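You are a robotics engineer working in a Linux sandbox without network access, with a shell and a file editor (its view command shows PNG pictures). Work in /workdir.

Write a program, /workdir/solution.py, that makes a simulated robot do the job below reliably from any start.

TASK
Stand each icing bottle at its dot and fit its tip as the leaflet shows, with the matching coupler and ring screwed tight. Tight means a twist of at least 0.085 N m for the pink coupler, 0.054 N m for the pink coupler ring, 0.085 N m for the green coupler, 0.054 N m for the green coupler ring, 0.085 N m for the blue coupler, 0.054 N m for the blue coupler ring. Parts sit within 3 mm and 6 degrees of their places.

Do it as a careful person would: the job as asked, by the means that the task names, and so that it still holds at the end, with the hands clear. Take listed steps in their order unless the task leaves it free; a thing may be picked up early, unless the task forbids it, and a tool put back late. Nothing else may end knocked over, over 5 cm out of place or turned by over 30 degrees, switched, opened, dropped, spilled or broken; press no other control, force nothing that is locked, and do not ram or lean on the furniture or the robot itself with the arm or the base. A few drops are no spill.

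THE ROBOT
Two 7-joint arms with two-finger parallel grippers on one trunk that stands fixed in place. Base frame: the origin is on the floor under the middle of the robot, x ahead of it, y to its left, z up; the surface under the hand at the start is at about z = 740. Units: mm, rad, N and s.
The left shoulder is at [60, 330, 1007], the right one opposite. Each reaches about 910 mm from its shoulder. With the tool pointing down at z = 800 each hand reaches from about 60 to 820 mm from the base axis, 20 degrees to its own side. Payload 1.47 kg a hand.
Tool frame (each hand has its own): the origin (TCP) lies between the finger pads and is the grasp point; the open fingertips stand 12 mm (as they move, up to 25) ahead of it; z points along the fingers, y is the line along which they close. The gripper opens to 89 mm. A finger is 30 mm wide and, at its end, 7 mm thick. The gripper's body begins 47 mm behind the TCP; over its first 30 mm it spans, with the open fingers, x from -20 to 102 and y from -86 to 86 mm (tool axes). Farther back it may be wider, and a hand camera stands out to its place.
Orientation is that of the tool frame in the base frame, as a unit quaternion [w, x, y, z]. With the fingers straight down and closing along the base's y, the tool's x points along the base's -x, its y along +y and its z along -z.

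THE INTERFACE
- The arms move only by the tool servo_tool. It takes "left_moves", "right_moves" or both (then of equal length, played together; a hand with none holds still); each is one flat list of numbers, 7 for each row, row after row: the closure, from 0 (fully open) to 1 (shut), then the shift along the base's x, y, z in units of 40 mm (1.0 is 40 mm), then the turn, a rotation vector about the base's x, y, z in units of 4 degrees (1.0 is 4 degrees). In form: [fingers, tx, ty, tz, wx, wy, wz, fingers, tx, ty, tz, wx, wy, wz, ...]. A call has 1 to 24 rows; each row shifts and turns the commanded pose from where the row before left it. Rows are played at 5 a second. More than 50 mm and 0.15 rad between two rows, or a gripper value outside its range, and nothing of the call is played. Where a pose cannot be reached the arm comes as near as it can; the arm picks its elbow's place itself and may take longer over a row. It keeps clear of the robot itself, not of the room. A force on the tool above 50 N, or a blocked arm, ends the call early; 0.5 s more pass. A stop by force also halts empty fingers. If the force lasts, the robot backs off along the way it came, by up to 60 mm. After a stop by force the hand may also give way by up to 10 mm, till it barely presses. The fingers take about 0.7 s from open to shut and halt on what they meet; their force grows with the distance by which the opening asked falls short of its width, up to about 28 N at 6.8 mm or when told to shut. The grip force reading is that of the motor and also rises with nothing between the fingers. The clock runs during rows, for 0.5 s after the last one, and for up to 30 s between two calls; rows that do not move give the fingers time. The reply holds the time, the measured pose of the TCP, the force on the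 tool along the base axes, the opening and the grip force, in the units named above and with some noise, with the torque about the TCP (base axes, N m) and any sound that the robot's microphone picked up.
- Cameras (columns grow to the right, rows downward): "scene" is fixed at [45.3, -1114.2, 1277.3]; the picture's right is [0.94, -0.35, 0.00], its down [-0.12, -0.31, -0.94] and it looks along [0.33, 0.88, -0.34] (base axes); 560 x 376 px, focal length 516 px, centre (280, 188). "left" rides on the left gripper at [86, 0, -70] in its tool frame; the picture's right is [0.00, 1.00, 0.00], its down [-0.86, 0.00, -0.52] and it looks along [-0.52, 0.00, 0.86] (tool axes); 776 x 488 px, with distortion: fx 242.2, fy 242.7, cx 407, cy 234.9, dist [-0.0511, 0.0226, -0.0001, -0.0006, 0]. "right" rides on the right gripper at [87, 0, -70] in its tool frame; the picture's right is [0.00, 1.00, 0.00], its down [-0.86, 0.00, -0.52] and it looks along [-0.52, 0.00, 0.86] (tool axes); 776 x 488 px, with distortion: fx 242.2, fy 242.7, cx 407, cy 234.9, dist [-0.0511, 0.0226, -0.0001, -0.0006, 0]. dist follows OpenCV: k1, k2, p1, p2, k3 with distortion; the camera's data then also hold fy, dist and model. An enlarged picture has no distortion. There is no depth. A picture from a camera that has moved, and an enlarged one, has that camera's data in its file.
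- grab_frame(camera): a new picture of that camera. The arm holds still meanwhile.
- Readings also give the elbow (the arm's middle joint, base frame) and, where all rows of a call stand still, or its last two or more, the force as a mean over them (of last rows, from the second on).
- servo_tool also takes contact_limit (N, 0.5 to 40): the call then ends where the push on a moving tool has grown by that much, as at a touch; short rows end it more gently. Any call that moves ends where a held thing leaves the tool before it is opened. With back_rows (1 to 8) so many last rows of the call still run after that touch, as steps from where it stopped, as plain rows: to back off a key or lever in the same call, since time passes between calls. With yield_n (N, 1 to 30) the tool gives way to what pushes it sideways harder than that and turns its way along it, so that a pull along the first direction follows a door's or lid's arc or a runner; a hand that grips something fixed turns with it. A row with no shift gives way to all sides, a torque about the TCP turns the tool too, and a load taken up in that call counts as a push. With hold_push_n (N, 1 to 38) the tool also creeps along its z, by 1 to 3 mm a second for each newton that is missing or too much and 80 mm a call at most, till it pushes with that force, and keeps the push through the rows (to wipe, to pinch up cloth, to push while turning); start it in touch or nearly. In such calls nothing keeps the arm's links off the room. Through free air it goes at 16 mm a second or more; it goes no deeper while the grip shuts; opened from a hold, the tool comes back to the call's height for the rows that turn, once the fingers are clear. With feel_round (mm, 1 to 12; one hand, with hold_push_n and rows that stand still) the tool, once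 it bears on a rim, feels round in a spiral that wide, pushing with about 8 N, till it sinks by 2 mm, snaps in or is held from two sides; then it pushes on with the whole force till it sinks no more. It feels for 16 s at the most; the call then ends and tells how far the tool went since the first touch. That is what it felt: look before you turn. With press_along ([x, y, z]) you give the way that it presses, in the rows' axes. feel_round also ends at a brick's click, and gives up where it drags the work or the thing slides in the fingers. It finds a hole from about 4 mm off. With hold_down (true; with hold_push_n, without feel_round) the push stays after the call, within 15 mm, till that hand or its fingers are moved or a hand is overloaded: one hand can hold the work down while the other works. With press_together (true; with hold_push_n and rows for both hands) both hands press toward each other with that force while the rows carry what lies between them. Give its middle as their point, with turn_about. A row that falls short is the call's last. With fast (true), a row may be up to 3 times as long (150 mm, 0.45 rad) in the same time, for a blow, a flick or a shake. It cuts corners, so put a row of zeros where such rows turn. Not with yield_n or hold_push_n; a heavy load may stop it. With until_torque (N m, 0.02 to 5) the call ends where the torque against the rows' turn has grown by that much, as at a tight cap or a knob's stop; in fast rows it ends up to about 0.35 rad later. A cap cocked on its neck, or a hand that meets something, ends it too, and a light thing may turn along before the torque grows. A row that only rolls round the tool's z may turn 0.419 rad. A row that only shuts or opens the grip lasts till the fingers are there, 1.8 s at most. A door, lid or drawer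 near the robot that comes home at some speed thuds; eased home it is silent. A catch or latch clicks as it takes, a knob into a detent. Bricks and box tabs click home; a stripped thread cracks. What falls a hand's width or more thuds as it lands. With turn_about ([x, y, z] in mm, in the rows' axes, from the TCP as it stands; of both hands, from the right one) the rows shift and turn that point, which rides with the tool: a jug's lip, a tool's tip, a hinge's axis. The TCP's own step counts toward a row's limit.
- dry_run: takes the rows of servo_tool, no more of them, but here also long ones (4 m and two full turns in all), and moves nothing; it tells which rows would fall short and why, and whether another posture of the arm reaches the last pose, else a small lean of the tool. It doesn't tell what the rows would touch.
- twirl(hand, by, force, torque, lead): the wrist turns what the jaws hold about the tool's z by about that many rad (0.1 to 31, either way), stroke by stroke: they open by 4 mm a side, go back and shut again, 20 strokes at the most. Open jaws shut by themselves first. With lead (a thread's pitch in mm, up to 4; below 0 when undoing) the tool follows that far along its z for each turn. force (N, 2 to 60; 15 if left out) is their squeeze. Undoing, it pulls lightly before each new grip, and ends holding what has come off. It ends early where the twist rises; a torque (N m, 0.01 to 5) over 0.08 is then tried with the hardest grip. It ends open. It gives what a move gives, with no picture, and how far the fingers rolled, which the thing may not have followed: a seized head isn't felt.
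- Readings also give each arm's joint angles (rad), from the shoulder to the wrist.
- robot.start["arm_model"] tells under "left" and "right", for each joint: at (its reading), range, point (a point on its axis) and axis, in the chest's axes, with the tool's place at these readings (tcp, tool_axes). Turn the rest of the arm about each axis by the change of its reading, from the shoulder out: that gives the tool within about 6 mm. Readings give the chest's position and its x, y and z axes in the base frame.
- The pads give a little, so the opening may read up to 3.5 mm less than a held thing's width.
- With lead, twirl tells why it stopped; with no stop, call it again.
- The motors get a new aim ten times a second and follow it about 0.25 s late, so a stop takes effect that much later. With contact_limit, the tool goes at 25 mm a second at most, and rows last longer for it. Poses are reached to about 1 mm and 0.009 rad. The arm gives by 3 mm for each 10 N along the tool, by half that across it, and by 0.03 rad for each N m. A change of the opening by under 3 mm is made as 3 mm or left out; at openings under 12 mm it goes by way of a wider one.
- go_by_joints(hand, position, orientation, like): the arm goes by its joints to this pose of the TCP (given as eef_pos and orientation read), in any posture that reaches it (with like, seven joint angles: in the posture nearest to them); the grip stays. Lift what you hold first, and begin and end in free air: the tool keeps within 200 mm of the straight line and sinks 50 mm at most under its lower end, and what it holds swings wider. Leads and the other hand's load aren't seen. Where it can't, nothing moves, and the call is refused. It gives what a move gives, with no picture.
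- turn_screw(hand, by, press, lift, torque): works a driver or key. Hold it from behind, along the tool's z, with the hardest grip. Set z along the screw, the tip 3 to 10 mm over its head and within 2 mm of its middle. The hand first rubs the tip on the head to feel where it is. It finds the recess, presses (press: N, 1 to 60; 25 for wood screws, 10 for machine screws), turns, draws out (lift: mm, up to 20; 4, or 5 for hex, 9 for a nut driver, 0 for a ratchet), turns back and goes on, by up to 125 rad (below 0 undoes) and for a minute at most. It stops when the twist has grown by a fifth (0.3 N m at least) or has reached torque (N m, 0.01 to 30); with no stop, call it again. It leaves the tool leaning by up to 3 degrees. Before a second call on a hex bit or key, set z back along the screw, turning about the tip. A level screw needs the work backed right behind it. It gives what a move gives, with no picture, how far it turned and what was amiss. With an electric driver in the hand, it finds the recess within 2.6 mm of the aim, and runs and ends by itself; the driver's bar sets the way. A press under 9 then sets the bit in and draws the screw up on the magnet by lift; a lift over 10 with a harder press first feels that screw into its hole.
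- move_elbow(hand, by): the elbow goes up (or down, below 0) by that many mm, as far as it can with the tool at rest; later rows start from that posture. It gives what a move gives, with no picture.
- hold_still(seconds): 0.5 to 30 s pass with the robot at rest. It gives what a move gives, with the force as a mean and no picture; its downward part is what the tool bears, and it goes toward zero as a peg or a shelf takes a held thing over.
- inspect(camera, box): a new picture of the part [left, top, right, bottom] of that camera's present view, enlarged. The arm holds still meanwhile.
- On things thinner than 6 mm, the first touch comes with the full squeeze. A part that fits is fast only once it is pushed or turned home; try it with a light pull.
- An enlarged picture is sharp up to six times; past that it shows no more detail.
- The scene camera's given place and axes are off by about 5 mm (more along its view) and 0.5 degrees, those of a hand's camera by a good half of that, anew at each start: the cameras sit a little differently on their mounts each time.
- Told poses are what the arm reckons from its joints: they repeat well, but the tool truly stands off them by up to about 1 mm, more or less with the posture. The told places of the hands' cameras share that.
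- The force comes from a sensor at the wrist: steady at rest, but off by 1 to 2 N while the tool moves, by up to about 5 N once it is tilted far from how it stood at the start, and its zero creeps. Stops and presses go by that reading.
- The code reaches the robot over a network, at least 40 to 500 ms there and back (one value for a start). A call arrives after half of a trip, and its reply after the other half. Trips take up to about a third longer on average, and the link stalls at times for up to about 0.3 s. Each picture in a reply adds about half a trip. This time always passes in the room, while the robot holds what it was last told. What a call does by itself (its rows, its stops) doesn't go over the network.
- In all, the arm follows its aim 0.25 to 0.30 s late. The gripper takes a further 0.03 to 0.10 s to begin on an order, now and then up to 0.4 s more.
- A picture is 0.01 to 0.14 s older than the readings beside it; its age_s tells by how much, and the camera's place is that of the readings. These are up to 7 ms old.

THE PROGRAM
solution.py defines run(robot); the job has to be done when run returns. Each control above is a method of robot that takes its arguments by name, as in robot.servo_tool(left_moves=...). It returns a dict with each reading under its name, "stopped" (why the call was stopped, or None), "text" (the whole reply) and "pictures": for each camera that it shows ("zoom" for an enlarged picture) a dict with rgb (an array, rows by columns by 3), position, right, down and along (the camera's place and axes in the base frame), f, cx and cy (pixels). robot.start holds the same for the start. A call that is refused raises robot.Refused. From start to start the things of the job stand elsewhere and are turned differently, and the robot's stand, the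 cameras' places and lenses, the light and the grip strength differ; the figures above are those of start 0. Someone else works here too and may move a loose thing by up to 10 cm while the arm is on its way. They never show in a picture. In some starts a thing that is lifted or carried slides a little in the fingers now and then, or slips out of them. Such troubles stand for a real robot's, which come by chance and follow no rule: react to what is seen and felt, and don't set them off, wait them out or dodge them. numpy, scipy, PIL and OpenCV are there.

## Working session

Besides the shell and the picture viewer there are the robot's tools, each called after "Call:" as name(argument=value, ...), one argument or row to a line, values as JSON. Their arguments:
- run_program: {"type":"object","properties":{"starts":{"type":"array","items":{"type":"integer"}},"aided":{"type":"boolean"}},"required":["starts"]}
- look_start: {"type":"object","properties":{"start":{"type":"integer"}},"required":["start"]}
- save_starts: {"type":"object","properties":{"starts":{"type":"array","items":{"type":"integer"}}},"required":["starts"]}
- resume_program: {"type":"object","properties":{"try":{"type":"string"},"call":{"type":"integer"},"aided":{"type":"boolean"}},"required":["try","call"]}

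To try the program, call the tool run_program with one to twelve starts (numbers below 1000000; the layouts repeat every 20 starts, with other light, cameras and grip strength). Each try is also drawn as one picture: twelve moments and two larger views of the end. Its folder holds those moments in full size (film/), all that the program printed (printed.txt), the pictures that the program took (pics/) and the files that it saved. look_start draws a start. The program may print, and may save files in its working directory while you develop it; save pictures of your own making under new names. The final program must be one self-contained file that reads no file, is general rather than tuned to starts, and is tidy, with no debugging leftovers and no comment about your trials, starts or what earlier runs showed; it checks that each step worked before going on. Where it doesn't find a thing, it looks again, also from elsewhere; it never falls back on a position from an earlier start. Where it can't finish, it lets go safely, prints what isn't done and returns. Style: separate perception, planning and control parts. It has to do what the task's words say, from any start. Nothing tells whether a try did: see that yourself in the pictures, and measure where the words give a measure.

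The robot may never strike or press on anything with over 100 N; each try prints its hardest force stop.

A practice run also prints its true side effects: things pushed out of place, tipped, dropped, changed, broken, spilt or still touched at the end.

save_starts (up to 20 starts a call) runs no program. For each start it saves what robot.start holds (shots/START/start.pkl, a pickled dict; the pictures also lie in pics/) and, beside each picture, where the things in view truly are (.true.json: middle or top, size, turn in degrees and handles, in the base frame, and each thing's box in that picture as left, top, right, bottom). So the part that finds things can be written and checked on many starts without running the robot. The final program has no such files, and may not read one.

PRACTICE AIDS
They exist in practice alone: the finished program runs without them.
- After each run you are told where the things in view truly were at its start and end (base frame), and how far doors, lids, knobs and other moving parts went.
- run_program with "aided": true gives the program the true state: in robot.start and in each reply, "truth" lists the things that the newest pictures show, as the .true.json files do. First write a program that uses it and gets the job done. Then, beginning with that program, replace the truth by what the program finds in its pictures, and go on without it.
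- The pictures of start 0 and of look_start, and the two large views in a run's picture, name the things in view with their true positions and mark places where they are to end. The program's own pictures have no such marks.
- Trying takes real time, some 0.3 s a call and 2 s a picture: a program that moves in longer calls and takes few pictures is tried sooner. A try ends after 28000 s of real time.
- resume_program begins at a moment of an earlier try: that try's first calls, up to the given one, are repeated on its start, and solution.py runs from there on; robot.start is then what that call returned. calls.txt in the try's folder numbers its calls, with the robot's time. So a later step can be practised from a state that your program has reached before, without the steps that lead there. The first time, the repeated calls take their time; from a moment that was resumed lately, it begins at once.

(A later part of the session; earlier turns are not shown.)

View /workdir/runs/039_start617/film.png

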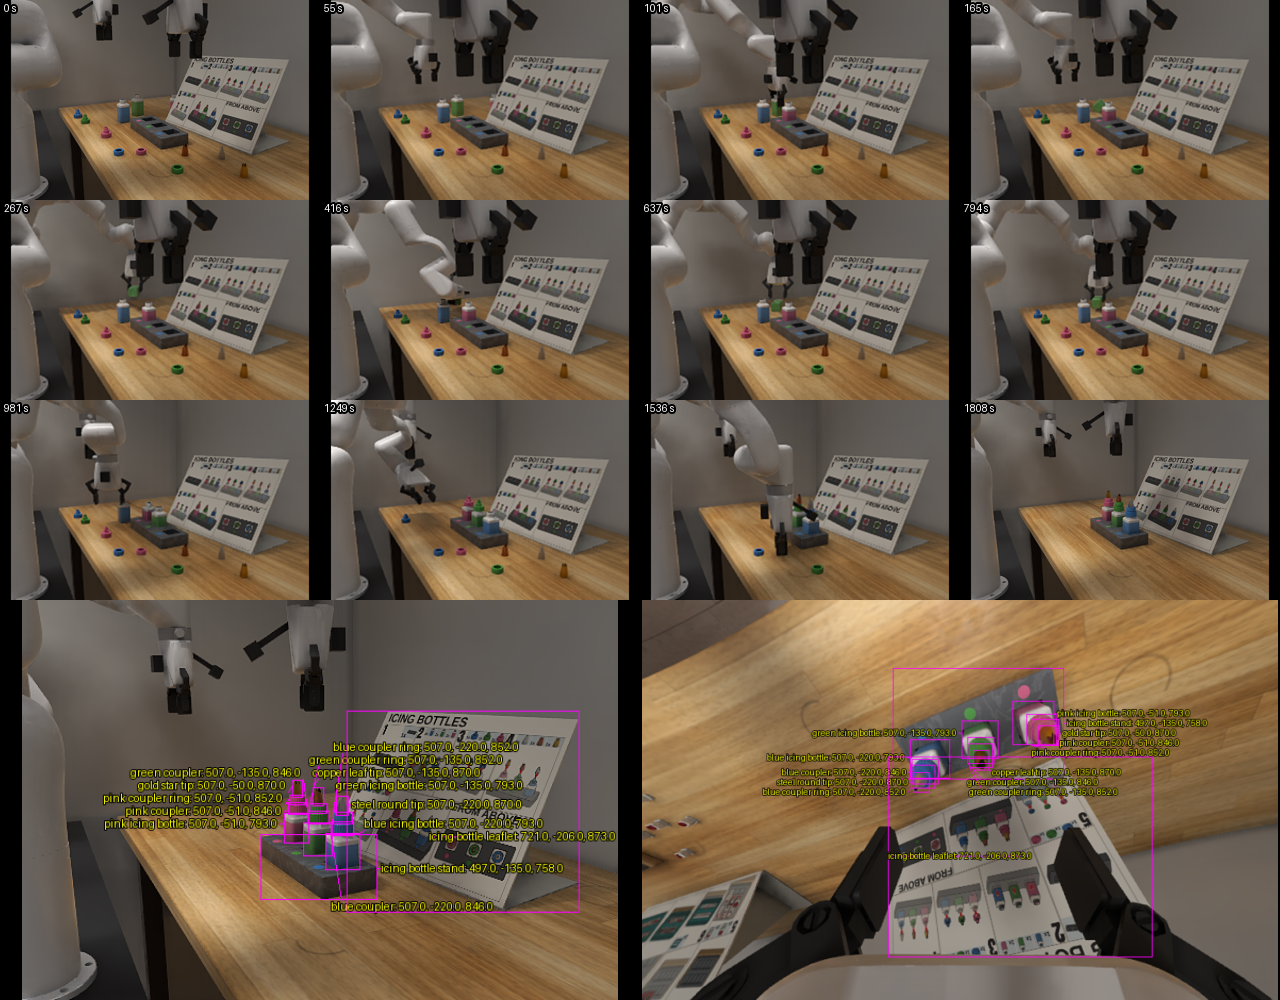

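```bash
cd /workdir; ls; wc -l src/*.py; cat src/40_planning.py
```

```text
detail.txt
dev
pics
runs
shots
solution.py
src
src_v1
src_v2
src_v3
src_v4
src_v5
start0
tools
view
    28 src/00_head.py
   106 src/10_geometry.py
   296 src/20_models.py
   226 src/30_views.py
   109 src/32_fit.py
   156 src/34_search.py
   132 src/36_scene.py
   453 src/40_planning.py
   193 src/50_control.py
   437 src/60_job.py
  2136 total


# ======================================================================================
# Planning: which hand takes a part, how it holds it, and along which way
# ======================================================================================

class Reach:
    """Where one arm can hold its hand."""
    UPPER, FORE, HAND, WRIST = 299.0, 354.0, 247.0, 76.0
    LENGTH, ROLL = 649.0, 2.6

    def __init__(self, shoulder):
        self.shoulder = shoulder

    def wrist(self, stance):
        along = stance.pose.axes[:, 2]
        behind = stance.point - self.HAND * along
        aside = np.cross(along, np.cross(behind - self.shoulder, along))
        return behind - self.WRIST * aside / np.linalg.norm(aside)

    def spare(self, stance):
        """How much farther the arm could stretch; nothing where it is cramped or its wrist would flip over."""
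        span = self.wrist(stance) - self.shoulder
        length = np.linalg.norm(span)
        if span[0] < 70 or not 140 < length < self.LENGTH:
            return 0.0
        dip = math.acos((length ** 2 + self.FORE ** 2 - self.UPPER ** 2) / (2 * length * self.FORE))
        forearm = rotation([0, 0, bearing(span)]) @ rotation([0, dip - math.asin(span[2] / length), 0])
        ahead, aside, up = stance.pose.axes[:, 2] @ forearm
        return self.LENGTH - length if ahead < math.cos(0.4) and abs(math.atan2(aside, -up)) < 1.4 else 0.0

    def outward(self, point):
        return bearing(point - self.shoulder)

    def headings(self, point, first=None, count=24):
        """Those of `count` evenly spread headings to which the wrist can roll at this point."""
        outward = self.outward(point)
        rolls = wrapped((0 if first is None else first - outward) + np.arange(count) * 2 * math.pi / count)
        return outward + rolls[np.abs(rolls) < self.ROLL]


class Linkage:
    """The joints of one arm. The robot moves them as little as it can, which tells where the elbow will go."""
    SAG = 90.0   # an elbow that sinks farther nears the trunk, and the robot then swings it out by itself

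    def __init__(self, model, chest):
        self.zero, self.axes = np.array(model["at"]), np.array(model["axis"])
        self.points = np.array(model["point"]) + chest
        self.tool = Pose(np.array(model["tcp"]) + chest, np.transpose(model["tool_axes"]))

    def _posture(self, angles):
        """The tool's pose, its Jacobian (m and rad), and the places of the joints."""
        link, points, axes = Pose(), [], []
        for point, axis, angle in zip(self.points, self.axes, angles - self.zero):
            points.append(link.outward(point))
            axes.append(link.axes @ axis)
            turn = rotation(axis * angle)
            link = link @ Pose(point - turn @ point, turn)
        tool = link @ self.tool
        return tool, np.hstack([np.cross(axes, tool.origin - points) / 1000, axes]).T, points

    def _elbow(self, angles):
        """How far the elbow stands out to its own side, and how far it is below its highest place."""
        shoulder, elbow, wrist = self._posture(angles)[2][1:6:2]
        line = unit(wrist - shoulder)
        off = np.cross(line, np.cross(elbow - shoulder, line))
        return elbow[1] * np.sign(shoulder[1]), np.linalg.norm(off) * math.hypot(*line[:2]) - off[2]

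    def _moved(self, angles, goal):
        for _ in range(2):
            tool, jacobian, _ = self._posture(angles)
            error = np.concatenate([(goal.origin - tool.origin) / 1000, rotation_vector(goal.axes @ tool.axes.T)])
            angles = angles + jacobian.T @ np.linalg.solve(jacobian @ jacobian.T + 1e-3 * np.eye(6), error)
        return angles

    def strain(self, angles, stances, room):
        """Above zero if the elbow sags, or stands out by more than `room`, as the hand goes through the stances."""
        postures = itertools.accumulate((stance.pose for stance in stances), self._moved, initial=angles)
        return max(max(out - room, (sag - self.SAG) / 8) for out, sag in map(self._elbow, postures))

    def _swung(self, angles, way):
        """Joint angles for the same pose of the tool with the elbow a little farther in (-1) or out (1)."""
        tool, jacobian, _ = self._posture(angles)
        idle = 0.15 * np.linalg.svd(jacobian)[2][-1]
        return self._moved(max(angles + idle, angles - idle, key=lambda near: way * self._elbow(near)[0]), tool)

    def eased(self, angles, stances, room):
        """The nearest posture for the same pose in and near which there is no strain; failing that, the best."""
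        options = [(self.strain(angles, stances, room), angles)]
        ends = {-1: options[0], 1: options[0]}
        for way in (-1, 1) * 15:
            if options[-1][0] < -3:
                break
            before, posture = ends[way][0], self._swung(ends[way][1], way)
            if way < 0 or self._elbow(posture)[0] < room - 15:
                ends[way] = self.strain(posture, stances, room), posture
                options.append((max(before, ends[way][0]), posture))
        return min(options, key=lambda option: option[0])[1]


@dataclass(frozen=True)
class Grasp:
    """One way for one hand to take a part."""
    side: str
    stance: Stance
    opening: float
    cost: float
    true: bool   # across the part's middle and square to its axis

    def resembles(self, other):
        return self.side == other.side and self.stance.resembles(other.stance)


@dataclass(frozen=True)
class Transfer:
    """A grasp, and the stance in which the part is let go: on its berth or, without one, on the table."""
    grasp: Grasp
    setting: Stance
    cost: float
    berth: Berth = None


def cheapest(options, count=None):
    """The workable ones among the grasps or transfers, best first."""
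    return sorted((option for option in options if option.cost < math.inf), key=lambda option: option.cost)[:count]


def box_gaps(points, pose, boxes):
    """How far each box, given in the frame of the pose, is from the table and from the nearest point."""
    local = pose.inward(points)
    local = local[np.all((local > boxes[:, 0].min(0) - 40) & (local < boxes[:, 1].max(0) + 40), axis=1), None]
    outside = np.maximum(np.maximum(boxes[:, 0] - local, local - boxes[:, 1]), 0)
    nearest = np.sqrt(np.min(np.sum(outside ** 2, axis=2), axis=0, initial=40 ** 2))
    return np.minimum(nearest, bottoms(pose, boxes) - TABLE)


def bottoms(pose, boxes):
    return pose.origin[2] + np.minimum(boxes[:, 0] * pose.axes[2], boxes[:, 1] * pose.axes[2]).sum(1)


def out_of_sight(stance, points):
    """The share of the points that lie near or past the edge of the hand's picture, or behind its fingers."""
    x, y, z = (stance.pose.inward(points) - EYE).T
    return 1 - np.mean((-0.1 * z < -x) & (-x < 0.85 * z) & (np.abs(y) < np.hypot(x, z)))


def fingertip_stance(spot, heading, tilt, width, ground):
    """The stance in which the fingertips close on the spot, with their lower corner clear of the ground."""
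    for aside in np.clip(12 * tilt, -9, 9) * np.array([0, 0.3, 0.6, 1]):
        pinch = [-aside, 0, fingertip_reach(width) - 6]
        stance = Stance(spot - Stance(np.zeros(3), heading, tilt).pose.outward(pinch), heading, tilt)
        short = ground + 2 - bottoms(stance.pose, hand_boxes(width)[:8]).min()
        if short <= 0:
            return stance
    return stance.shifted(UP * short)


def grip_stance(part, heading, tilt, rise=0.0):
    spot = part.pose.outward(UP * (part.grip + rise))
    return fingertip_stance(spot, heading, tilt, part.kind.width, part.skin[:, 2].min())


def slant(hold):
    """The tilt of the hand at which the part that it holds stands upright."""
    return math.atan2(hold.axes[0, 2], -hold.axes[2, 2])


def setting_stance(hold, point, heading):
    """The stance that stands a held part upright with its foot on the point."""
    return Stance(point - Stance(np.zeros(3), heading, slant(hold)).pose.outward(hold.origin), heading, slant(hold))


def leaning_stances(part, grasp, lean):
    """The stances that put a part back at this lean, on the table or just above it, after a swing of the hand."""
    hold = grasp.pose.inverse() @ part.pose
    for tilt in {wrapped(slant(hold) + lean), wrapped(slant(hold) - lean)}:
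        hand = Stance(np.zeros(3), grasp.heading, tilt).pose
        skin = (hand @ hold).outward(part.solid.skin)
        drop = max(0, skin[:, 2].min() + 2 - bottoms(hand, hand_boxes(part.kind.width + 12)[:8]).min())
        if drop < 9:
            offset = [*skin.mean(0)[:2], skin[:, 2].min() - drop]
            yield Stance(np.array([*part.middle[:2], TABLE]) - offset, grasp.heading, tilt)


def square_heading(hold, yaw):
    """A heading at which the sides of the held part lie along the yaw."""
    return yaw - (setting_stance(hold, np.zeros(3), 0.0).pose @ hold).yaw


class Planner:
    TILTS = np.radians([0, 15, 30, 45, 60, -15, -30, -45])
    MARGINS = np.array([1.5, 4, 6, 6] * 2 + [8] * 6)  # for each of the hand's boxes
    HOVER = 22.0

    def __init__(self, scene, reaches):
        self.scene, self.reaches = scene, reaches

    def obstacles(self, without=None):
        return np.concatenate([pose.outward(body.skin) for body, pose in self.scene.things(without)]
                              + [self.scene.fixtures])

    def effort(self, side, stance, opening, points, rise=115):
        """How awkward a stance is, from which the hand also has to rise; infinite if it will not do."""
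        if not -0.85 < stance.tilt < 1.4:
            return math.inf
        reach = self.reaches[side]
        spare = min(reach.spare(stance), reach.spare(stance.shifted(UP * rise)))
        if spare < 8 or (stance.tilt and reach.wrist(stance)[1] > max(self.scene.wall - 150, stance.point[1])):
            return math.inf
        gaps = box_gaps(points, stance.pose, hand_boxes(opening))
        if np.any(gaps < self.MARGINS):
            return math.inf
        roll = abs(stance.heading - reach.outward(stance.point))
        return np.sum(self.MARGINS / gaps) * 2 + 60 / spare + 5 * abs(stance.tilt) + 0.3 * roll

    # ---- taking ----

    def grasp(self, side, stance, width, points, true):
        """The grasp in this stance, with as much play between the fingers as there is room for."""
        for play, penalty in ((18, 0), (10, 3)):
            effort = self.effort(side, stance, width + play, points)
            if effort < math.inf:
                break
        return Grasp(side, stance, width + play, effort + penalty, true)

    def true_grasps(self, part, points):
        for side, reach in self.reaches.items():
            if part.lies:
                headings = reach.headings(part.middle, bearing(part.pose.axes[:, 2]), 2)
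            else:
                headings = reach.headings(part.middle, *((part.pose.yaw, 4) if part.solid.square else ()))
            for heading, tilt in itertools.product(headings, self.TILTS[:5] if part.stands else self.TILTS):
                stance = grip_stance(part, heading, tilt)
                if box_gaps(part.skin, stance.pose, hand_boxes(part.kind.width)[8:]).min() > 4:
                    yield self.grasp(side, stance, part.kind.width, points, True)

    def rough_grasps(self, part, points):
        """Grasps for a part in a tight spot: any way round, and with the fingers perhaps off its middle."""
        skin = part.skin
        for side, reach in self.reaches.items():
            for heading in reach.headings(part.middle, bearing(part.pose.axes[:, 2]), 36):
                frame = Pose.upright(part.middle, heading)
                along, across, _ = frame.inward(skin).T
                width, leeway = np.ptp(across), max(np.ptp(along) / 2 - 15, 12.5)
                if width > 66:
                    continue
                for share, tilt in itertools.product((0, -0.7, 0.7, -1, 1), (0, -0.15, 0.15, -0.4, 0.4)):
                    spot = frame.outward([share * leeway, across.min() + width / 2, -4])
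                    stance = fingertip_stance(spot, heading, tilt, width, skin[:, 2].min())
                    grasp = self.grasp(side, stance, width, points, False)
                    yield replace(grasp, cost=grasp.cost + 4 * abs(share) + width / 10)

    # ---- moving on ----

    def homings(self, part, grasps, points):
        """The transfers that take a part to its berth; of grasps that hold it alike, only the best counts."""
        berth, tried = self.scene.berth(part), set()
        for grasp in grasps:
            hold = grasp.stance.pose.inverse() @ part.pose
            manner = grasp.side, round(math.degrees(slant(hold)) / 5)
            if manner in tried:
                continue
            tried.add(manner)
            square = () if berth.yaw is None else (square_heading(hold, berth.yaw), 4)
            rise, options = max(berth.lead_in + self.HOVER, TABLE + 125 - berth.point[2]), []
            for heading in self.reaches[grasp.side].headings(berth.point, *square):
                setting = setting_stance(hold, berth.point, heading)
                effort = self.effort(grasp.side, setting, part.kind.width + 12, points, rise)
                extra = 0.4 * abs(heading - grasp.stance.heading) + 4 * sum(map(setting.resembles, part.balks))
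                options.append(Transfer(grasp, setting, grasp.cost + effort + extra, berth))
            yield from cheapest(options, 1)

    def rightings(self, part, grasps, points):
        """The transfers that stand a fallen part up where it lies; one that is upside down goes onto its side."""
        if self.scene.room_at(part.middle[None], points)[0] < part.solid.radius + 15:
            return
        leans = np.radians([0, part.kind.rights / 2, part.kind.rights] if part.lies else [90, 100, 110])
        for grasp, (penalty, lean) in itertools.product(grasps, enumerate(leans)):
            for setting in leaning_stances(part, grasp.stance, lean):
                effort = self.effort(grasp.side, setting, part.kind.width + 12, points)
                yield Transfer(grasp, setting, grasp.cost + effort + 5 * penalty)

    def advances(self, part, grasps, points):
        direct = part.stands or (part.lies and not part.kind.rights)
        return cheapest((self.homings if direct else self.rightings)(part, grasps, points), 8)

    def open_spots(self, place, points):
        """Roomy spots, spread over the table and away from the place; those that both hands reach come first."""
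        spots = self.scene.bare[::3]
        distances = [np.linalg.norm((spots - reach.shoulder)[:, :2], axis=1) for reach in self.reaches.values()]
        room, chosen = self.scene.room_at(spots, points), [place]
        costs = np.abs(np.min(distances, axis=0) - 470) + np.max(distances, axis=0) / 4 + 4 * np.maximum(90 - room, 0)
        for _ in range(10):
            costs = costs + 1e4 * (np.linalg.norm((spots - chosen[-1])[:, :2], axis=1) < 80)
            chosen.append(spots[np.argmin(costs)])
        return chosen[1:]

    def shifts(self, part, grasps, points):
        """The transfers that move a part, as it stands or lies, to an open spot."""
        foot = np.array([*part.middle[:2], part.skin[:, 2].min()])
        spots = self.open_spots(foot, points)
        for side, reach in self.reaches.items():
            for grasp in cheapest((grasp for grasp in grasps if grasp.side == side), 2):
                for penalty, spot in enumerate(spots):
                    for heading in reach.headings(spot, count=12):
                        turn = heading - grasp.stance.heading
                        point = spot + rotation([0, 0, turn]) @ (grasp.stance.point - foot)
                        setting = Stance(point, heading, grasp.stance.tilt)
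                        effort = self.effort(side, setting, grasp.opening, points)
                        yield Transfer(grasp, setting, grasp.cost + effort + 0.4 * abs(turn) + 0.3 * penalty)

    def drags(self, part, points):
        """The transfers in which the shut fingers press on a fallen part and draw it into the open."""
        top = np.array([*part.middle[:2], part.skin[:, 2].max() + fingertip_reach(0)])
        for side, reach in self.reaches.items():
            for heading in reach.headings(top):
                start, way = Stance(top, heading), rotation([0, 0, heading])[:, 0] * 55
                room = [self.scene.room_at(part.skin + way * share, points).min() for share in (0, 0.5, 1)]
                if room[0] < room[1] and room[2] > 12:
                    effort = sum(self.effort(side, stance, 0, points) for stance in (start, start.shifted(way)))
                    lengthwise = part.solid.square * abs(way @ part.pose.axes[:, 2]) / 3   # would not tip it
                    cost = effort + 300 / room[2] + lengthwise
                    yield Transfer(Grasp(side, start, 0, 0, False), start.shifted(way), cost)

    def helps(self, part, shift, points):
        """Whether the part can be advanced from where the shift leaves it."""
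        moved = copy.copy(part)
        moved.pose = shift.setting.pose @ shift.grasp.stance.pose.inverse() @ part.pose
        return bool(self.advances(moved, cheapest(self.true_grasps(moved, points), 40), points))

    def transfers(self, part, stances, busy):
        """The ways to move the part on, best first.

        A part goes home at once if it stands, or if it is too top-heavy to be stood up on the
        table. Otherwise it is righted. Where neither can be done, it is first shifted to a better spot.
        One that is askew, or lies so that the fingers keep missing it, is first drawn aside.
        """
        def extra(grasp):
            detour = (grasp.side != busy) + 0.4 * abs(grasp.stance.heading - stances[grasp.side].heading)
            return detour + 4 * sum(map(grasp.resembles, part.misses))

        def ranked(grasps):
            return cheapest(replace(grasp, cost=grasp.cost + extra(grasp)) for grasp in grasps)

        points = self.obstacles(without=part)
        if part.askew or (len(part.misses) > 2 and not part.stands):
            yield from cheapest(self.drags(part, points), 8)
        grasps = [] if part.askew else ranked(self.true_grasps(part, points))
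        yield from self.advances(part, grasps, points)
        shifts = cheapest(self.shifts(part, grasps, points), 150)
        yield from itertools.islice((shift for shift in shifts if self.helps(part, shift, points)), 8)
        yield from cheapest(self.shifts(part, grasps or ranked(self.rough_grasps(part, points)), points), 8)
        yield from () if part.stands else cheapest(self.drags(part, points), 8)

    # ---- getting about ----

    def route(self, side, start, goal, opening, part=None, hold=None):
        """Stances that take the hand, and what it holds, up, across and down to the goal."""
        reach, points, boxes = self.reaches[side], self.obstacles(without=part), hand_boxes(opening)
        if part:
            skin = hold.outward(part.solid.skin)
            boxes = np.concatenate([boxes, [[skin.min(0), skin.max(0)]]])
        loose = [other.skin[:, 2].max() for other in self.scene.placed(without=part) if not other.mounted]
        floor = max(loose + [TABLE + 35]) + 20
        detours = itertools.product(range(0, 260, 20), (0, 80, 160, -80))
        for rise, pull in sorted(detours, key=lambda detour: detour[0] + abs(detour[1])):
            first, last = (end.shifted(UP * max(0, floor + rise - bottoms(end.pose, boxes).min()))
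                           for end in (start, goal))
            middle = Stance((first.point + last.point) / 2 - [pull, 0, 0], (first.heading + last.heading) / 2,
                            0.0 if pull else (first.tilt + last.tilt) / 2)
            way = first.steps_to(middle, 20, 0.15) + middle.steps_to(last, 20, 0.15)
            if all(reach.spare(stance) > 0 and box_gaps(points, stance.pose, boxes).min() > 15 for stance in way):
                return [first, middle, last, goal] if pull else [first, last, goal]
        raise Trouble("there is no clear way for the hand")

    def elbow_room(self, side):
        """How far the elbow may stand out; until the room has been seen, no farther than the shoulder."""
        shoulder = abs(self.reaches[side].shoulder[1])
        if self.scene.wall is None:
            return shoulder + 15
        return np.clip(self.scene.wall - 135, shoulder + 10, shoulder + 150) if side == "left" else shoulder + 150

    def parking(self, side):
        """A stance out of the other hand's way and well above everything."""
        reach = self.reaches[side]
        aside = min(570.0, self.scene.wall - 140) if side == "left" else -570.0
        ahead = math.sqrt(max(330 ** 2 - (aside - reach.shoulder[1]) ** 2, 0))
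        return Stance(np.array([reach.shoulder[0] + ahead, aside, TABLE + 270]), 0.0)

    def plumb(self, side):
        """A stance high over the table in which the upper arm stands about upright."""
        shoulder = self.reaches[side].shoulder
        heading = -0.5 * np.sign(shoulder[1])
        return Stance(shoulder + rotation([0, 0, heading]) @ [425, 0, TABLE + 300 - shoulder[2]], heading)

    def nearer_first(self, place, busy):
        return sorted(self.reaches,
                      key=lambda side: flat_distance(place, self.reaches[side].shoulder) - 120 * (side == busy))

    def above(self, side, place, height):
        """The point at that height over the table, as near to the place as the arm comfortably reaches."""
        shoulder = self.reaches[side].shoulder
        share = np.clip(flat_distance(place, shoulder), 330, 600) / flat_distance(place, shoulder)
        return np.array([*(shoulder + (place - shoulder) * share)[:2], TABLE + height])

    def stand_views(self, busy):
        """Sides and stances from which to see the three stacks, with the camera on the side of the dots."""
        pose = self.scene.stand_pose
        side = self.nearer_first(pose.origin, busy)[0]
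        point = self.above(side, pose.origin, 225)
        for turn in (0, 0.8, -0.8):
            heading = min(self.reaches[side].headings(point),
                          key=lambda heading: abs(wrapped(heading - pose.yaw + math.pi / 2 - turn)))
            yield side, Stance(point, heading)

    def lookouts(self, side):
        """Stances from which one hand sees its half of the table from all sides."""
        sign = 1 if side == "left" else -1
        for roll, x, y, z in ((135, 460, 230, 260), (81, 480, 130, 190), (27, 450, 250, 160),
                              (-27, 480, 200, 250), (-81, 460, 300, 200), (-135, 430, 220, 160)):
            point = np.array([x, sign * y, TABLE + z], float)
            yield Stance(point, self.reaches[side].outward(point) - sign * math.radians(roll))

    def search_stances(self, place, busy):
        """Sides, stances and radii from which to look for something that was last seen at the place."""
        sides = self.nearer_first(place, busy)
        for roll, height, radius in ((0, 220, 220), (1.6, 250, 300), (-1.6, 250, 400)):
            point = self.above(sides[0], place, height)
            yield sides[0], Stance(point, self.reaches[sides[0]].outward(point) + roll), radius
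        for side in sides:
            for stance in self.lookouts(side):
                yield side, stance, 1000

    def overlook(self, part, busy):
        """The side and the upright stance for a close look at a loose part, along its axis if it lies."""
        points, axis, options = self.obstacles(), bearing(part.pose.axes[:, 2]), []
        places = part.middle, part.middle + 80 * unit([300, 0, TABLE] - part.middle)
        for (side, reach), place, height in itertools.product(self.reaches.items(), places, (100, 140, 190, 240)):
            point = self.above(side, place, height)
            for heading in reach.headings(point, axis, 12):
                stance = Stance(point, heading)
                cost = self.effort(side, stance, FULL_OPENING, points, 0) + 3 * (side != busy)
                cost += np.linalg.norm(point - part.middle) / 10 + 15 * part.lies * abs(math.sin(heading - axis))
                options.append((cost + 100 * out_of_sight(stance, part.skin), side, stance))
        return min(options, key=lambda option: option[0])[1:]

    def twirling(self, part, side, present):
        """The side and the upright stance for screwing the part down; the hand at work if it reaches well."""
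        stances = {side: grip_stance(part, present.heading, 0.0, 2)}
        for other, reach in self.reaches.items():
            stances.setdefault(other, grip_stance(part, reach.outward(part.middle), 0.0, 2))
        best = max(stances, key=lambda s: min(self.reaches[s].spare(stances[s].shifted(UP * 60)), 12) + (s == side))
        return best, stances[best]
```

```bash
cd /workdir; cat src/60_job.py
```

```text
# ======================================================================================
# The job
# ======================================================================================

class Job:
    ATTEMPTS = 16

    def __init__(self, robot):
        self.arms = {side: Arm(robot, side) for side in ("right", "left")}
        self.arm = self.arms["right"]   # the one at work; the other is parked
        self.scene = Scene()
        self.planner = Planner(self.scene, {side: arm.reach for side, arm in self.arms.items()})

    # ---- getting about ----

    def go(self, way):
        """Follow a way that begins in free air, with the elbow clear of the wall also for work at its end."""
        arm, room = self.arm, self.planner.elbow_room(self.arm.side)
        work = [way[-1].shifted(-UP * 50), way[-1].shifted(UP * 50)]
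        if arm.strained(way + work, room):
            arm.follow(way[:1])
            way = way[1:]
            arm.swing_elbow(way + work, room)
        if arm.strained(way + work, room):
            arm.follow_in_stages(way[:-1], room)
            way = way[-1:]
            arm.swing_elbow(way + work, room)
        arm.follow(way)

    def travel(self, goal, part=None):
        arm = self.arm
        opening = max(arm.width, arm.opening)
        if arm.wound and not part:
            self.go(self.planner.route(arm.side, arm.stance, self.planner.plumb(arm.side), opening))
            arm.unwind()
        self.go(self.planner.route(arm.side, arm.stance, goal, opening, part, arm.hold))

    def use(self, side):
        if side != self.arm.side:
            self.travel(self.planner.parking(self.arm.side))
            self.arm = self.arms[side]
        return self.arm

    def move_to_look(self, side, stance):
        """Bring a wide open hand to the stance; returns whether it got there."""
        try:
            self.use(side).opening = FULL_OPENING
            self.travel(stance)
        except Trouble:
            return False
        return True

    # ---- looking ----

    def look_round(self, side, rise):
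        """Views of one hand's half of the table; they also calibrate its camera."""
        arm = self.arm = self.arms[side]
        lookouts, views = [stance.shifted(UP * rise) for stance in self.planner.lookouts(side)], []
        for stance in lookouts if lookouts[0].heading * arm.stance.heading > 0 else lookouts[::-1]:
            self.go([arm.stance, stance])
            views.append(arm.look())
        level_colours(arm.camera, views)
        if not calibrate(arm.camera, views):
            raise Trouble("the table top is not to be made out")
        return views

    def survey(self, rise):
        """Look over the table with both hands and find everything."""
        scene, right, left = self.scene, self.arms["right"], self.arms["left"]
        if rise:
            self.arm = left
            self.go([left.stance, Stance(self.planner.above("left", left.reach.shoulder + [1, 0, 0], 300), 0.0)])
        views = self.look_round("right", rise)
        self.go([right.stance, self.planner.parking("right")])
        views += self.look_round("left", rise)
        found = find_stand(views)
        if not found:
            raise Trouble("the stand is not to be seen")
        scene.stand, scene.stand_pose = found
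        for part in scene.parts:
            matches = find_part(views, part, scene, scene.stand_pose.origin, 560)
            part.pose, part.lost = matches[0].pose if matches else None, not matches
        scene.map_table(views)

    def examine(self, part):
        """Look closely at a loose part; returns its match, which gives its pose if it convinces."""
        view = self.arm.look(margin_round(part.skin, 20 if part.lost else 12))
        match = match_near(view, part, part.pose, self.scene.things(without=part), 8)
        if part.lost or match.edges < 0.45:
            other = match_any_way_up(view, part, self.scene)
            match = other if other.edges > match.edges + (0 if part.lost else 0.08) else match
        if convincing(part, match):
            part.pose = match.pose
        return match

    def pose_in_stand(self, part):
        """Look closely at the part's place in the stand: its pose if it is there, otherwise None."""
        seat = self.scene.seat(part)
        view = self.arm.look(margin_round(seat.outward(part.solid.skin), 12))
        match = match_seated(view, part, seat, self.scene.things(without=part))
        return match.pose if convincing(part, match) else None

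    def height_over_seat(self, part):
        pose = self.pose_in_stand(part)
        if pose is None:
            raise Trouble("it is not to be seen in its place")
        part.pose = pose
        return pose.origin[2] - self.scene.seat(part).origin[2]

    def check_stand(self):
        """Look at the stand and its stacks; what all views contradict is put right in the scene."""
        scene, views, looks = self.scene, [], 0
        doubtful, poses = scene.stack_tops(), {}
        for side, stance in self.planner.stand_views(self.arm.side):
            if not self.move_to_look(side, stance):
                continue
            views.append(self.arm.look())
            if not scene.follow_stand(views):
                continue
            looks += 1
            poses = {part: self.pose_in_stand(part) for part in doubtful}
            doubtful = [part for part in doubtful if (poses[part] is not None) != part.mounted]
            if not doubtful:
                return
        if looks < 2:
            raise Trouble("the stand is not to be seen")
        for part in doubtful:
            part.mounted, part.lost, part.done = not part.mounted, part.mounted, False
            part.pose = poses[part] or part.pose

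    def identify(self, part):
        """Look from close above at what may be the lost part, until it is clear how it stands or lies."""
        for _ in range(3):
            before = part.pose
            side, stance = self.planner.overlook(part, self.arm.side)
            self.move_to_look(side, stance)
            match = self.examine(part)
            if abs(before.axes[:, 2] @ part.pose.axes[:, 2]) > 0.85:
                break
        return match

    def search(self, part):
        """Look for a part from above its last place, and then from everywhere."""
        scene, doubtful = self.scene, []
        last = scene.stand_pose.origin if part.pose is None else part.middle
        for side, stance, radius in self.planner.search_stances(last, self.arm.side):
            if not self.move_to_look(side, stance):
                continue
            view = self.arm.look()
            scene.review(view)
            for sighting in find_part([view], part, scene, last, radius, True, [place for place, _ in doubtful])[:2]:
                part.pose = sighting.pose
                match = self.identify(part)
                if convincing(part, match):
                    part.lost = part.askew = False
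                    return
                doubtful.append((part.middle, match))
        painted = [match for place, match in doubtful if match.painted and flat_distance(place, last) < 300]
        if not painted or part.paint == "steel":   # a patch of grey could be anything
            part.attempts += self.ATTEMPTS // 4
            raise Trouble("it is not to be seen")
        part.pose, part.lost, part.askew = max(painted, key=lambda match: match.score).pose, False, True

    # ---- taking ----

    def choose(self, part):
        """The best transfer that the arm confirms it can make."""
        stances = {side: arm.stance for side, arm in self.arms.items()}
        for plan in self.planner.transfers(part, stances, self.arm.side):
            grasp, lifted = plan.grasp.stance, plan.grasp.stance.shifted(UP * 100)
            over = plan.setting.shifted(UP * (plan.berth.lead_in + Planner.HOVER if plan.berth else 100))
            if self.use(plan.grasp.side).can_follow([lifted, grasp, lifted, over, plan.setting]):
                return plan
        part.lost = True
        raise Trouble("neither hand can take it")

    def approach(self, part):
        """Hover over the part until a close look bears out the plan for taking it."""
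        plan = self.choose(part)
        for _ in range(4):
            self.arm.opening = max(plan.grasp.opening, part.kind.width + 10)
            self.travel(plan.grasp.stance.shifted(UP * (part.solid.height - part.grip + 41)))
            if part.askew:
                return plan
            self.scene.review(self.arm.look())
            if not convincing(part, self.examine(part)):
                part.lost = True
                raise Trouble("it is not where it was")
            former, plan = plan, self.choose(part)
            if plan.grasp.resembles(former.grasp):
                return plan
        raise Trouble("it does not keep its place")

    def straddle(self, part, stance, opening):
        """From above the part, bring the open fingers down on both sides of it."""
        arm = self.arm
        arm.opening = opening
        clear = part.skin[:, 2].max() - bottoms(stance.pose, hand_boxes(opening)).min() + 8
        arm.follow([stance.at_height(arm.stance.height), stance.shifted(UP * clear)])
        if arm.lower(clear - 3, 6, 5):
            raise Trouble("the fingers met something on the way down")
        arm.settle(stance)

    def take(self, part, grasp):
        arm = self.arm
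        part.misses.append(grasp)
        self.straddle(part, grasp.stance, grasp.opening)
        arm.set_opening(0)
        if not (arm.holds(part) if grasp.true else arm.loaded):
            raise Trouble("the fingers did not close on it")
        hold = arm.pose.inverse() @ part.pose
        if grasp.true:
            view = arm.look(margin_round(part.skin, 8))
            match = match_gripped(view, part, part.pose, self.scene.things(without=part))
            if not convincing(part, match):
                raise Trouble("it does not look right between the fingers")
            hold, planned = view.hand.inverse() @ match.pose, hold
            if abs(hold.origin[0] - planned.origin[0]) > 6:
                raise Trouble("the grip is off its middle")
            part.pose = match.pose
        arm.hold, arm.taken_at, part.misses = hold, arm.stance, []

    def drag(self, part, plan):
        """Press on the part with shut fingers and draw it along the table."""
        arm, start = self.arm, plan.grasp.stance
        arm.set_opening(0)
        arm.follow([start.at_height(arm.stance.height), start.shifted(UP * 25)])
        if arm.lower(32, 4, 2):
            arm.wipe(plan.setting.at_height(arm.stance.height), 8)
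        arm.follow([arm.stance.shifted(UP * 40)])
        part.pose, part.lost, part.misses = part.pose.shifted(plan.setting.point - start.point), True, []

    # ---- setting down ----

    def sight(self, part, berth):
        """Measure the held part and its place in one picture; returns the berth as seen."""
        arm, scene = self.arm, self.scene
        base = scene.below(part)[-1] if scene.below(part) else None
        part.pose = arm.pose @ arm.hold
        target = margin_round(berth.point[None] + UP * berth.lead_in, 25 if base else 70)
        view = arm.look(np.concatenate([margin_round(part.skin, 8), target, target - UP * 20]))
        match = match_held(view, part, part.pose, scene.things(without=part))
        if not convincing(part, match):
            raise Trouble("it does not look right between the fingers")
        part.pose, arm.hold = match.pose, view.hand.inverse() @ match.pose
        if base:
            match = match_near(view, base, base.pose, scene.things(without=base), 4)
            if not convincing(base, match):
                raise Trouble(f"the {base.name} is not in its place")
            scene.centre_stack(part.colour, match.pose.origin)
        else:
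            match = scene.match_stand([view], Pose(berth.point))
            if match.edges < 0.35:
                raise Trouble("the stand is not in its place")
            scene.move_stand(match.pose)
        return scene.berth(part)

    def ease_in(self, part, berth):
        """Lower the held part from just above its lead-in; returns whether it has arrived on the berth."""
        arm, touch, weight = self.arm, part.kind.touch, self.arm.weight

        def height():
            return (arm.pose @ arm.hold).origin[2] - berth.point[2]

        if berth.lead_in > 15:
            arm.lower(berth.lead_in - 2, touch, 4)
        for force in (touch, 2 * touch):   # the firmer push takes it past an edge
            arm.lower(height() + 4, force, 1.5)
            if height() < 2.2:
                return True
        arm.follow([arm.stance.shifted(UP * 6)])
        caught = arm.weight > weight + 1.1   # on its thread, so that the bottle comes along
        if caught:
            arm.lower(12, touch, 1.5)
        return caught

    def mount(self, part, berth, setting):
        """Carry the held part to its place, ease it in and let go."""
        arm = self.arm
        over = UP * (berth.lead_in + Planner.HOVER)
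        self.travel(setting.shifted(over), part)
        part.balks.append(setting)
        for _ in range(3):
            seen = self.sight(part, berth)
            heading = setting.heading
            if seen.yaw is not None:
                heading += wrapped(square_heading(arm.hold, seen.yaw) - heading, math.pi / 2)
            setting = setting_stance(arm.hold, seen.point, heading)
            arm.follow([setting.shifted(over)])
            arm.settle(setting.shifted(UP * (berth.lead_in + 4)), arm.hold.origin)
            arrived = self.ease_in(part, seen)
            part.pose = arm.pose @ arm.hold
            if not arm.holds(part):
                raise Trouble("it left the fingers")
            if arrived:
                self.let_go(part)
                part.pose, part.mounted = Pose.upright(seen.point, part.pose.yaw), True
                return
            arm.follow([arm.stance.at_height(setting.height + over[2])])
        raise Trouble("it will not go in")

    def set_down(self, part, stance):
        """Carry the held part to above the stance, lower it until it is borne, and let go."""
        height = Planner.HOVER + part.solid.height / 2   # it may have slid down between the fingers
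        self.travel(stance.shifted(UP * height), part)
        self.arm.lower(height + 3, part.kind.touch, 2)
        self.let_go(part)
        part.lost = True

    def let_go(self, part):
        arm = self.arm
        if arm.hold is not None:
            part.pose, arm.hold = arm.pose @ arm.hold, None
        arm.set_opening(max(arm.width, part.kind.width) + 12)

    def withdraw(self, part):
        """Rise until the fingertips are well above the part."""
        arm = self.arm
        lowest = bottoms(arm.stance.pose, hand_boxes(arm.width)).min()
        arm.follow([arm.stance.shifted(UP * max(part.skin[:, 2].max() + 15 - lowest, 0))])

    # ---- screwing ----

    def hover_over(self, part):
        """Bring an upright hand above a part in the stand; returns how far above its seat the part is."""
        if flat_distance(self.arm.stance.point, part.middle) < 50:
            self.withdraw(part)
        side, stance = self.planner.twirling(part, self.arm.side, self.arm.stance)
        self.use(side).opening = part.kind.width + 16
        self.travel(stance.shifted(UP * 60))
        return self.height_over_seat(part)

    def screw(self, part, angle):
        """Turn a part that sits on its thread; returns whether the wrist met the twist that is asked."""
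        side, stance = self.planner.twirling(part, self.arm.side, self.arm.stance)
        if side == self.arm.side and np.linalg.norm(stance.point - self.arm.stance.point) < 8 and self.arm.upright:
            self.arm.settle(stance)
        else:
            self.hover_over(part)
            stance = grip_stance(part, self.arm.stance.heading, 0.0, 2)
            self.straddle(part, stance, part.kind.width + 16)
        tight = self.arm.twirl(angle, part.kind.pitch, part.kind.twist * (1 if angle > 0 else 2))
        if self.arm.width < part.kind.width + 4:
            self.let_go(part)
        self.withdraw(part)
        return tight

    def secure(self, part):
        """Tighten a mounted part if it has a thread, and see that it is down on its seat."""
        kind = part.kind
        tight = self.screw(part, 19) if kind.pitch else True
        if flat_distance(self.arm.stance.point, part.middle) < 50:
            self.withdraw(part)
            height = self.height_over_seat(part)
        else:
            height = self.hover_over(part)
        if height < 3.5 and tight:
            part.pose, part.done = Pose.upright(self.scene.seat(part).origin, part.pose.yaw), True
            return
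        if tight or height > kind.entry - kind.seat - 2:
            if kind.pitch:
                self.screw(part, -15)
                self.height_over_seat(part)
            part.mounted = False
            raise Trouble("it stands too high")
        raise Trouble("it is not tight yet")

    # ---- the steps ----

    def advance(self, part):
        """Bring the part home, or at least one stage nearer to it."""
        if part.lost:
            self.search(part)
        if not part.mounted:
            plan = self.approach(part)
            if not plan.grasp.opening:
                self.drag(part, plan)
                return
            self.take(part, plan.grasp)
            if not plan.berth:
                self.set_down(part, plan.setting)
                self.withdraw(part)
                return
            self.mount(part, plan.berth, plan.setting)
        self.secure(part)

    def empty_hand(self, part):
        """Put back what is still in the hand, open the fingers and rise clear."""
        arm = self.arm
        if arm.hold is not None:
            part.lost = True
            if arm.regrip():
                self.set_down(part, arm.taken_at)
        if arm.hold is not None or arm.opening < part.kind.width:
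            self.let_go(part)
        if part.pose is not None and flat_distance(arm.stance.point, part.middle) < 100:
            self.withdraw(part)

    def attempt(self, label, step, *arguments):
        """Run a step and report its trouble, also with a picture that cannot be used; returns whether it worked."""
        try:
            step(*arguments)
        except (Trouble, ValueError, cv2.error) as trouble:
            print(f"{label}: {trouble}")
            return False
        return True

    def recover(self, part):
        if not any(self.attempt(part.name, self.empty_hand, part) for _ in range(3)):
            self.attempt(part.name, self.arm.lower, self.arm.stance.height - TABLE, part.kind.touch, 4)
            self.let_go(part)
            self.attempt(part.name, self.withdraw, part)
        self.attempt("stand", self.check_stand)

    def next_part(self):
        return next((part for part in self.scene.parts if not part.done and part.attempts < self.ATTEMPTS
                     and all(other.done for other in self.scene.below(part))), None)

    def run(self):
        if not any(self.attempt("survey", self.survey, rise) for rise in (0, 20, 40)):
            return
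        while self.next_part():
            while part := self.next_part():
                part.attempts += 1
                if not self.attempt(part.name, self.advance, part):
                    self.recover(part)
            self.attempt("stand", self.check_stand)
        self.attempt("hand", self.travel, self.arm.stance.at_height(TABLE + 290))


def run(robot):
    job = Job(robot)
    job.run()
    undone = [part.name for part in job.scene.parts if not part.done]
    print("Not done: " + ", ".join(undone) if undone else "All three bottles are fitted.")
```

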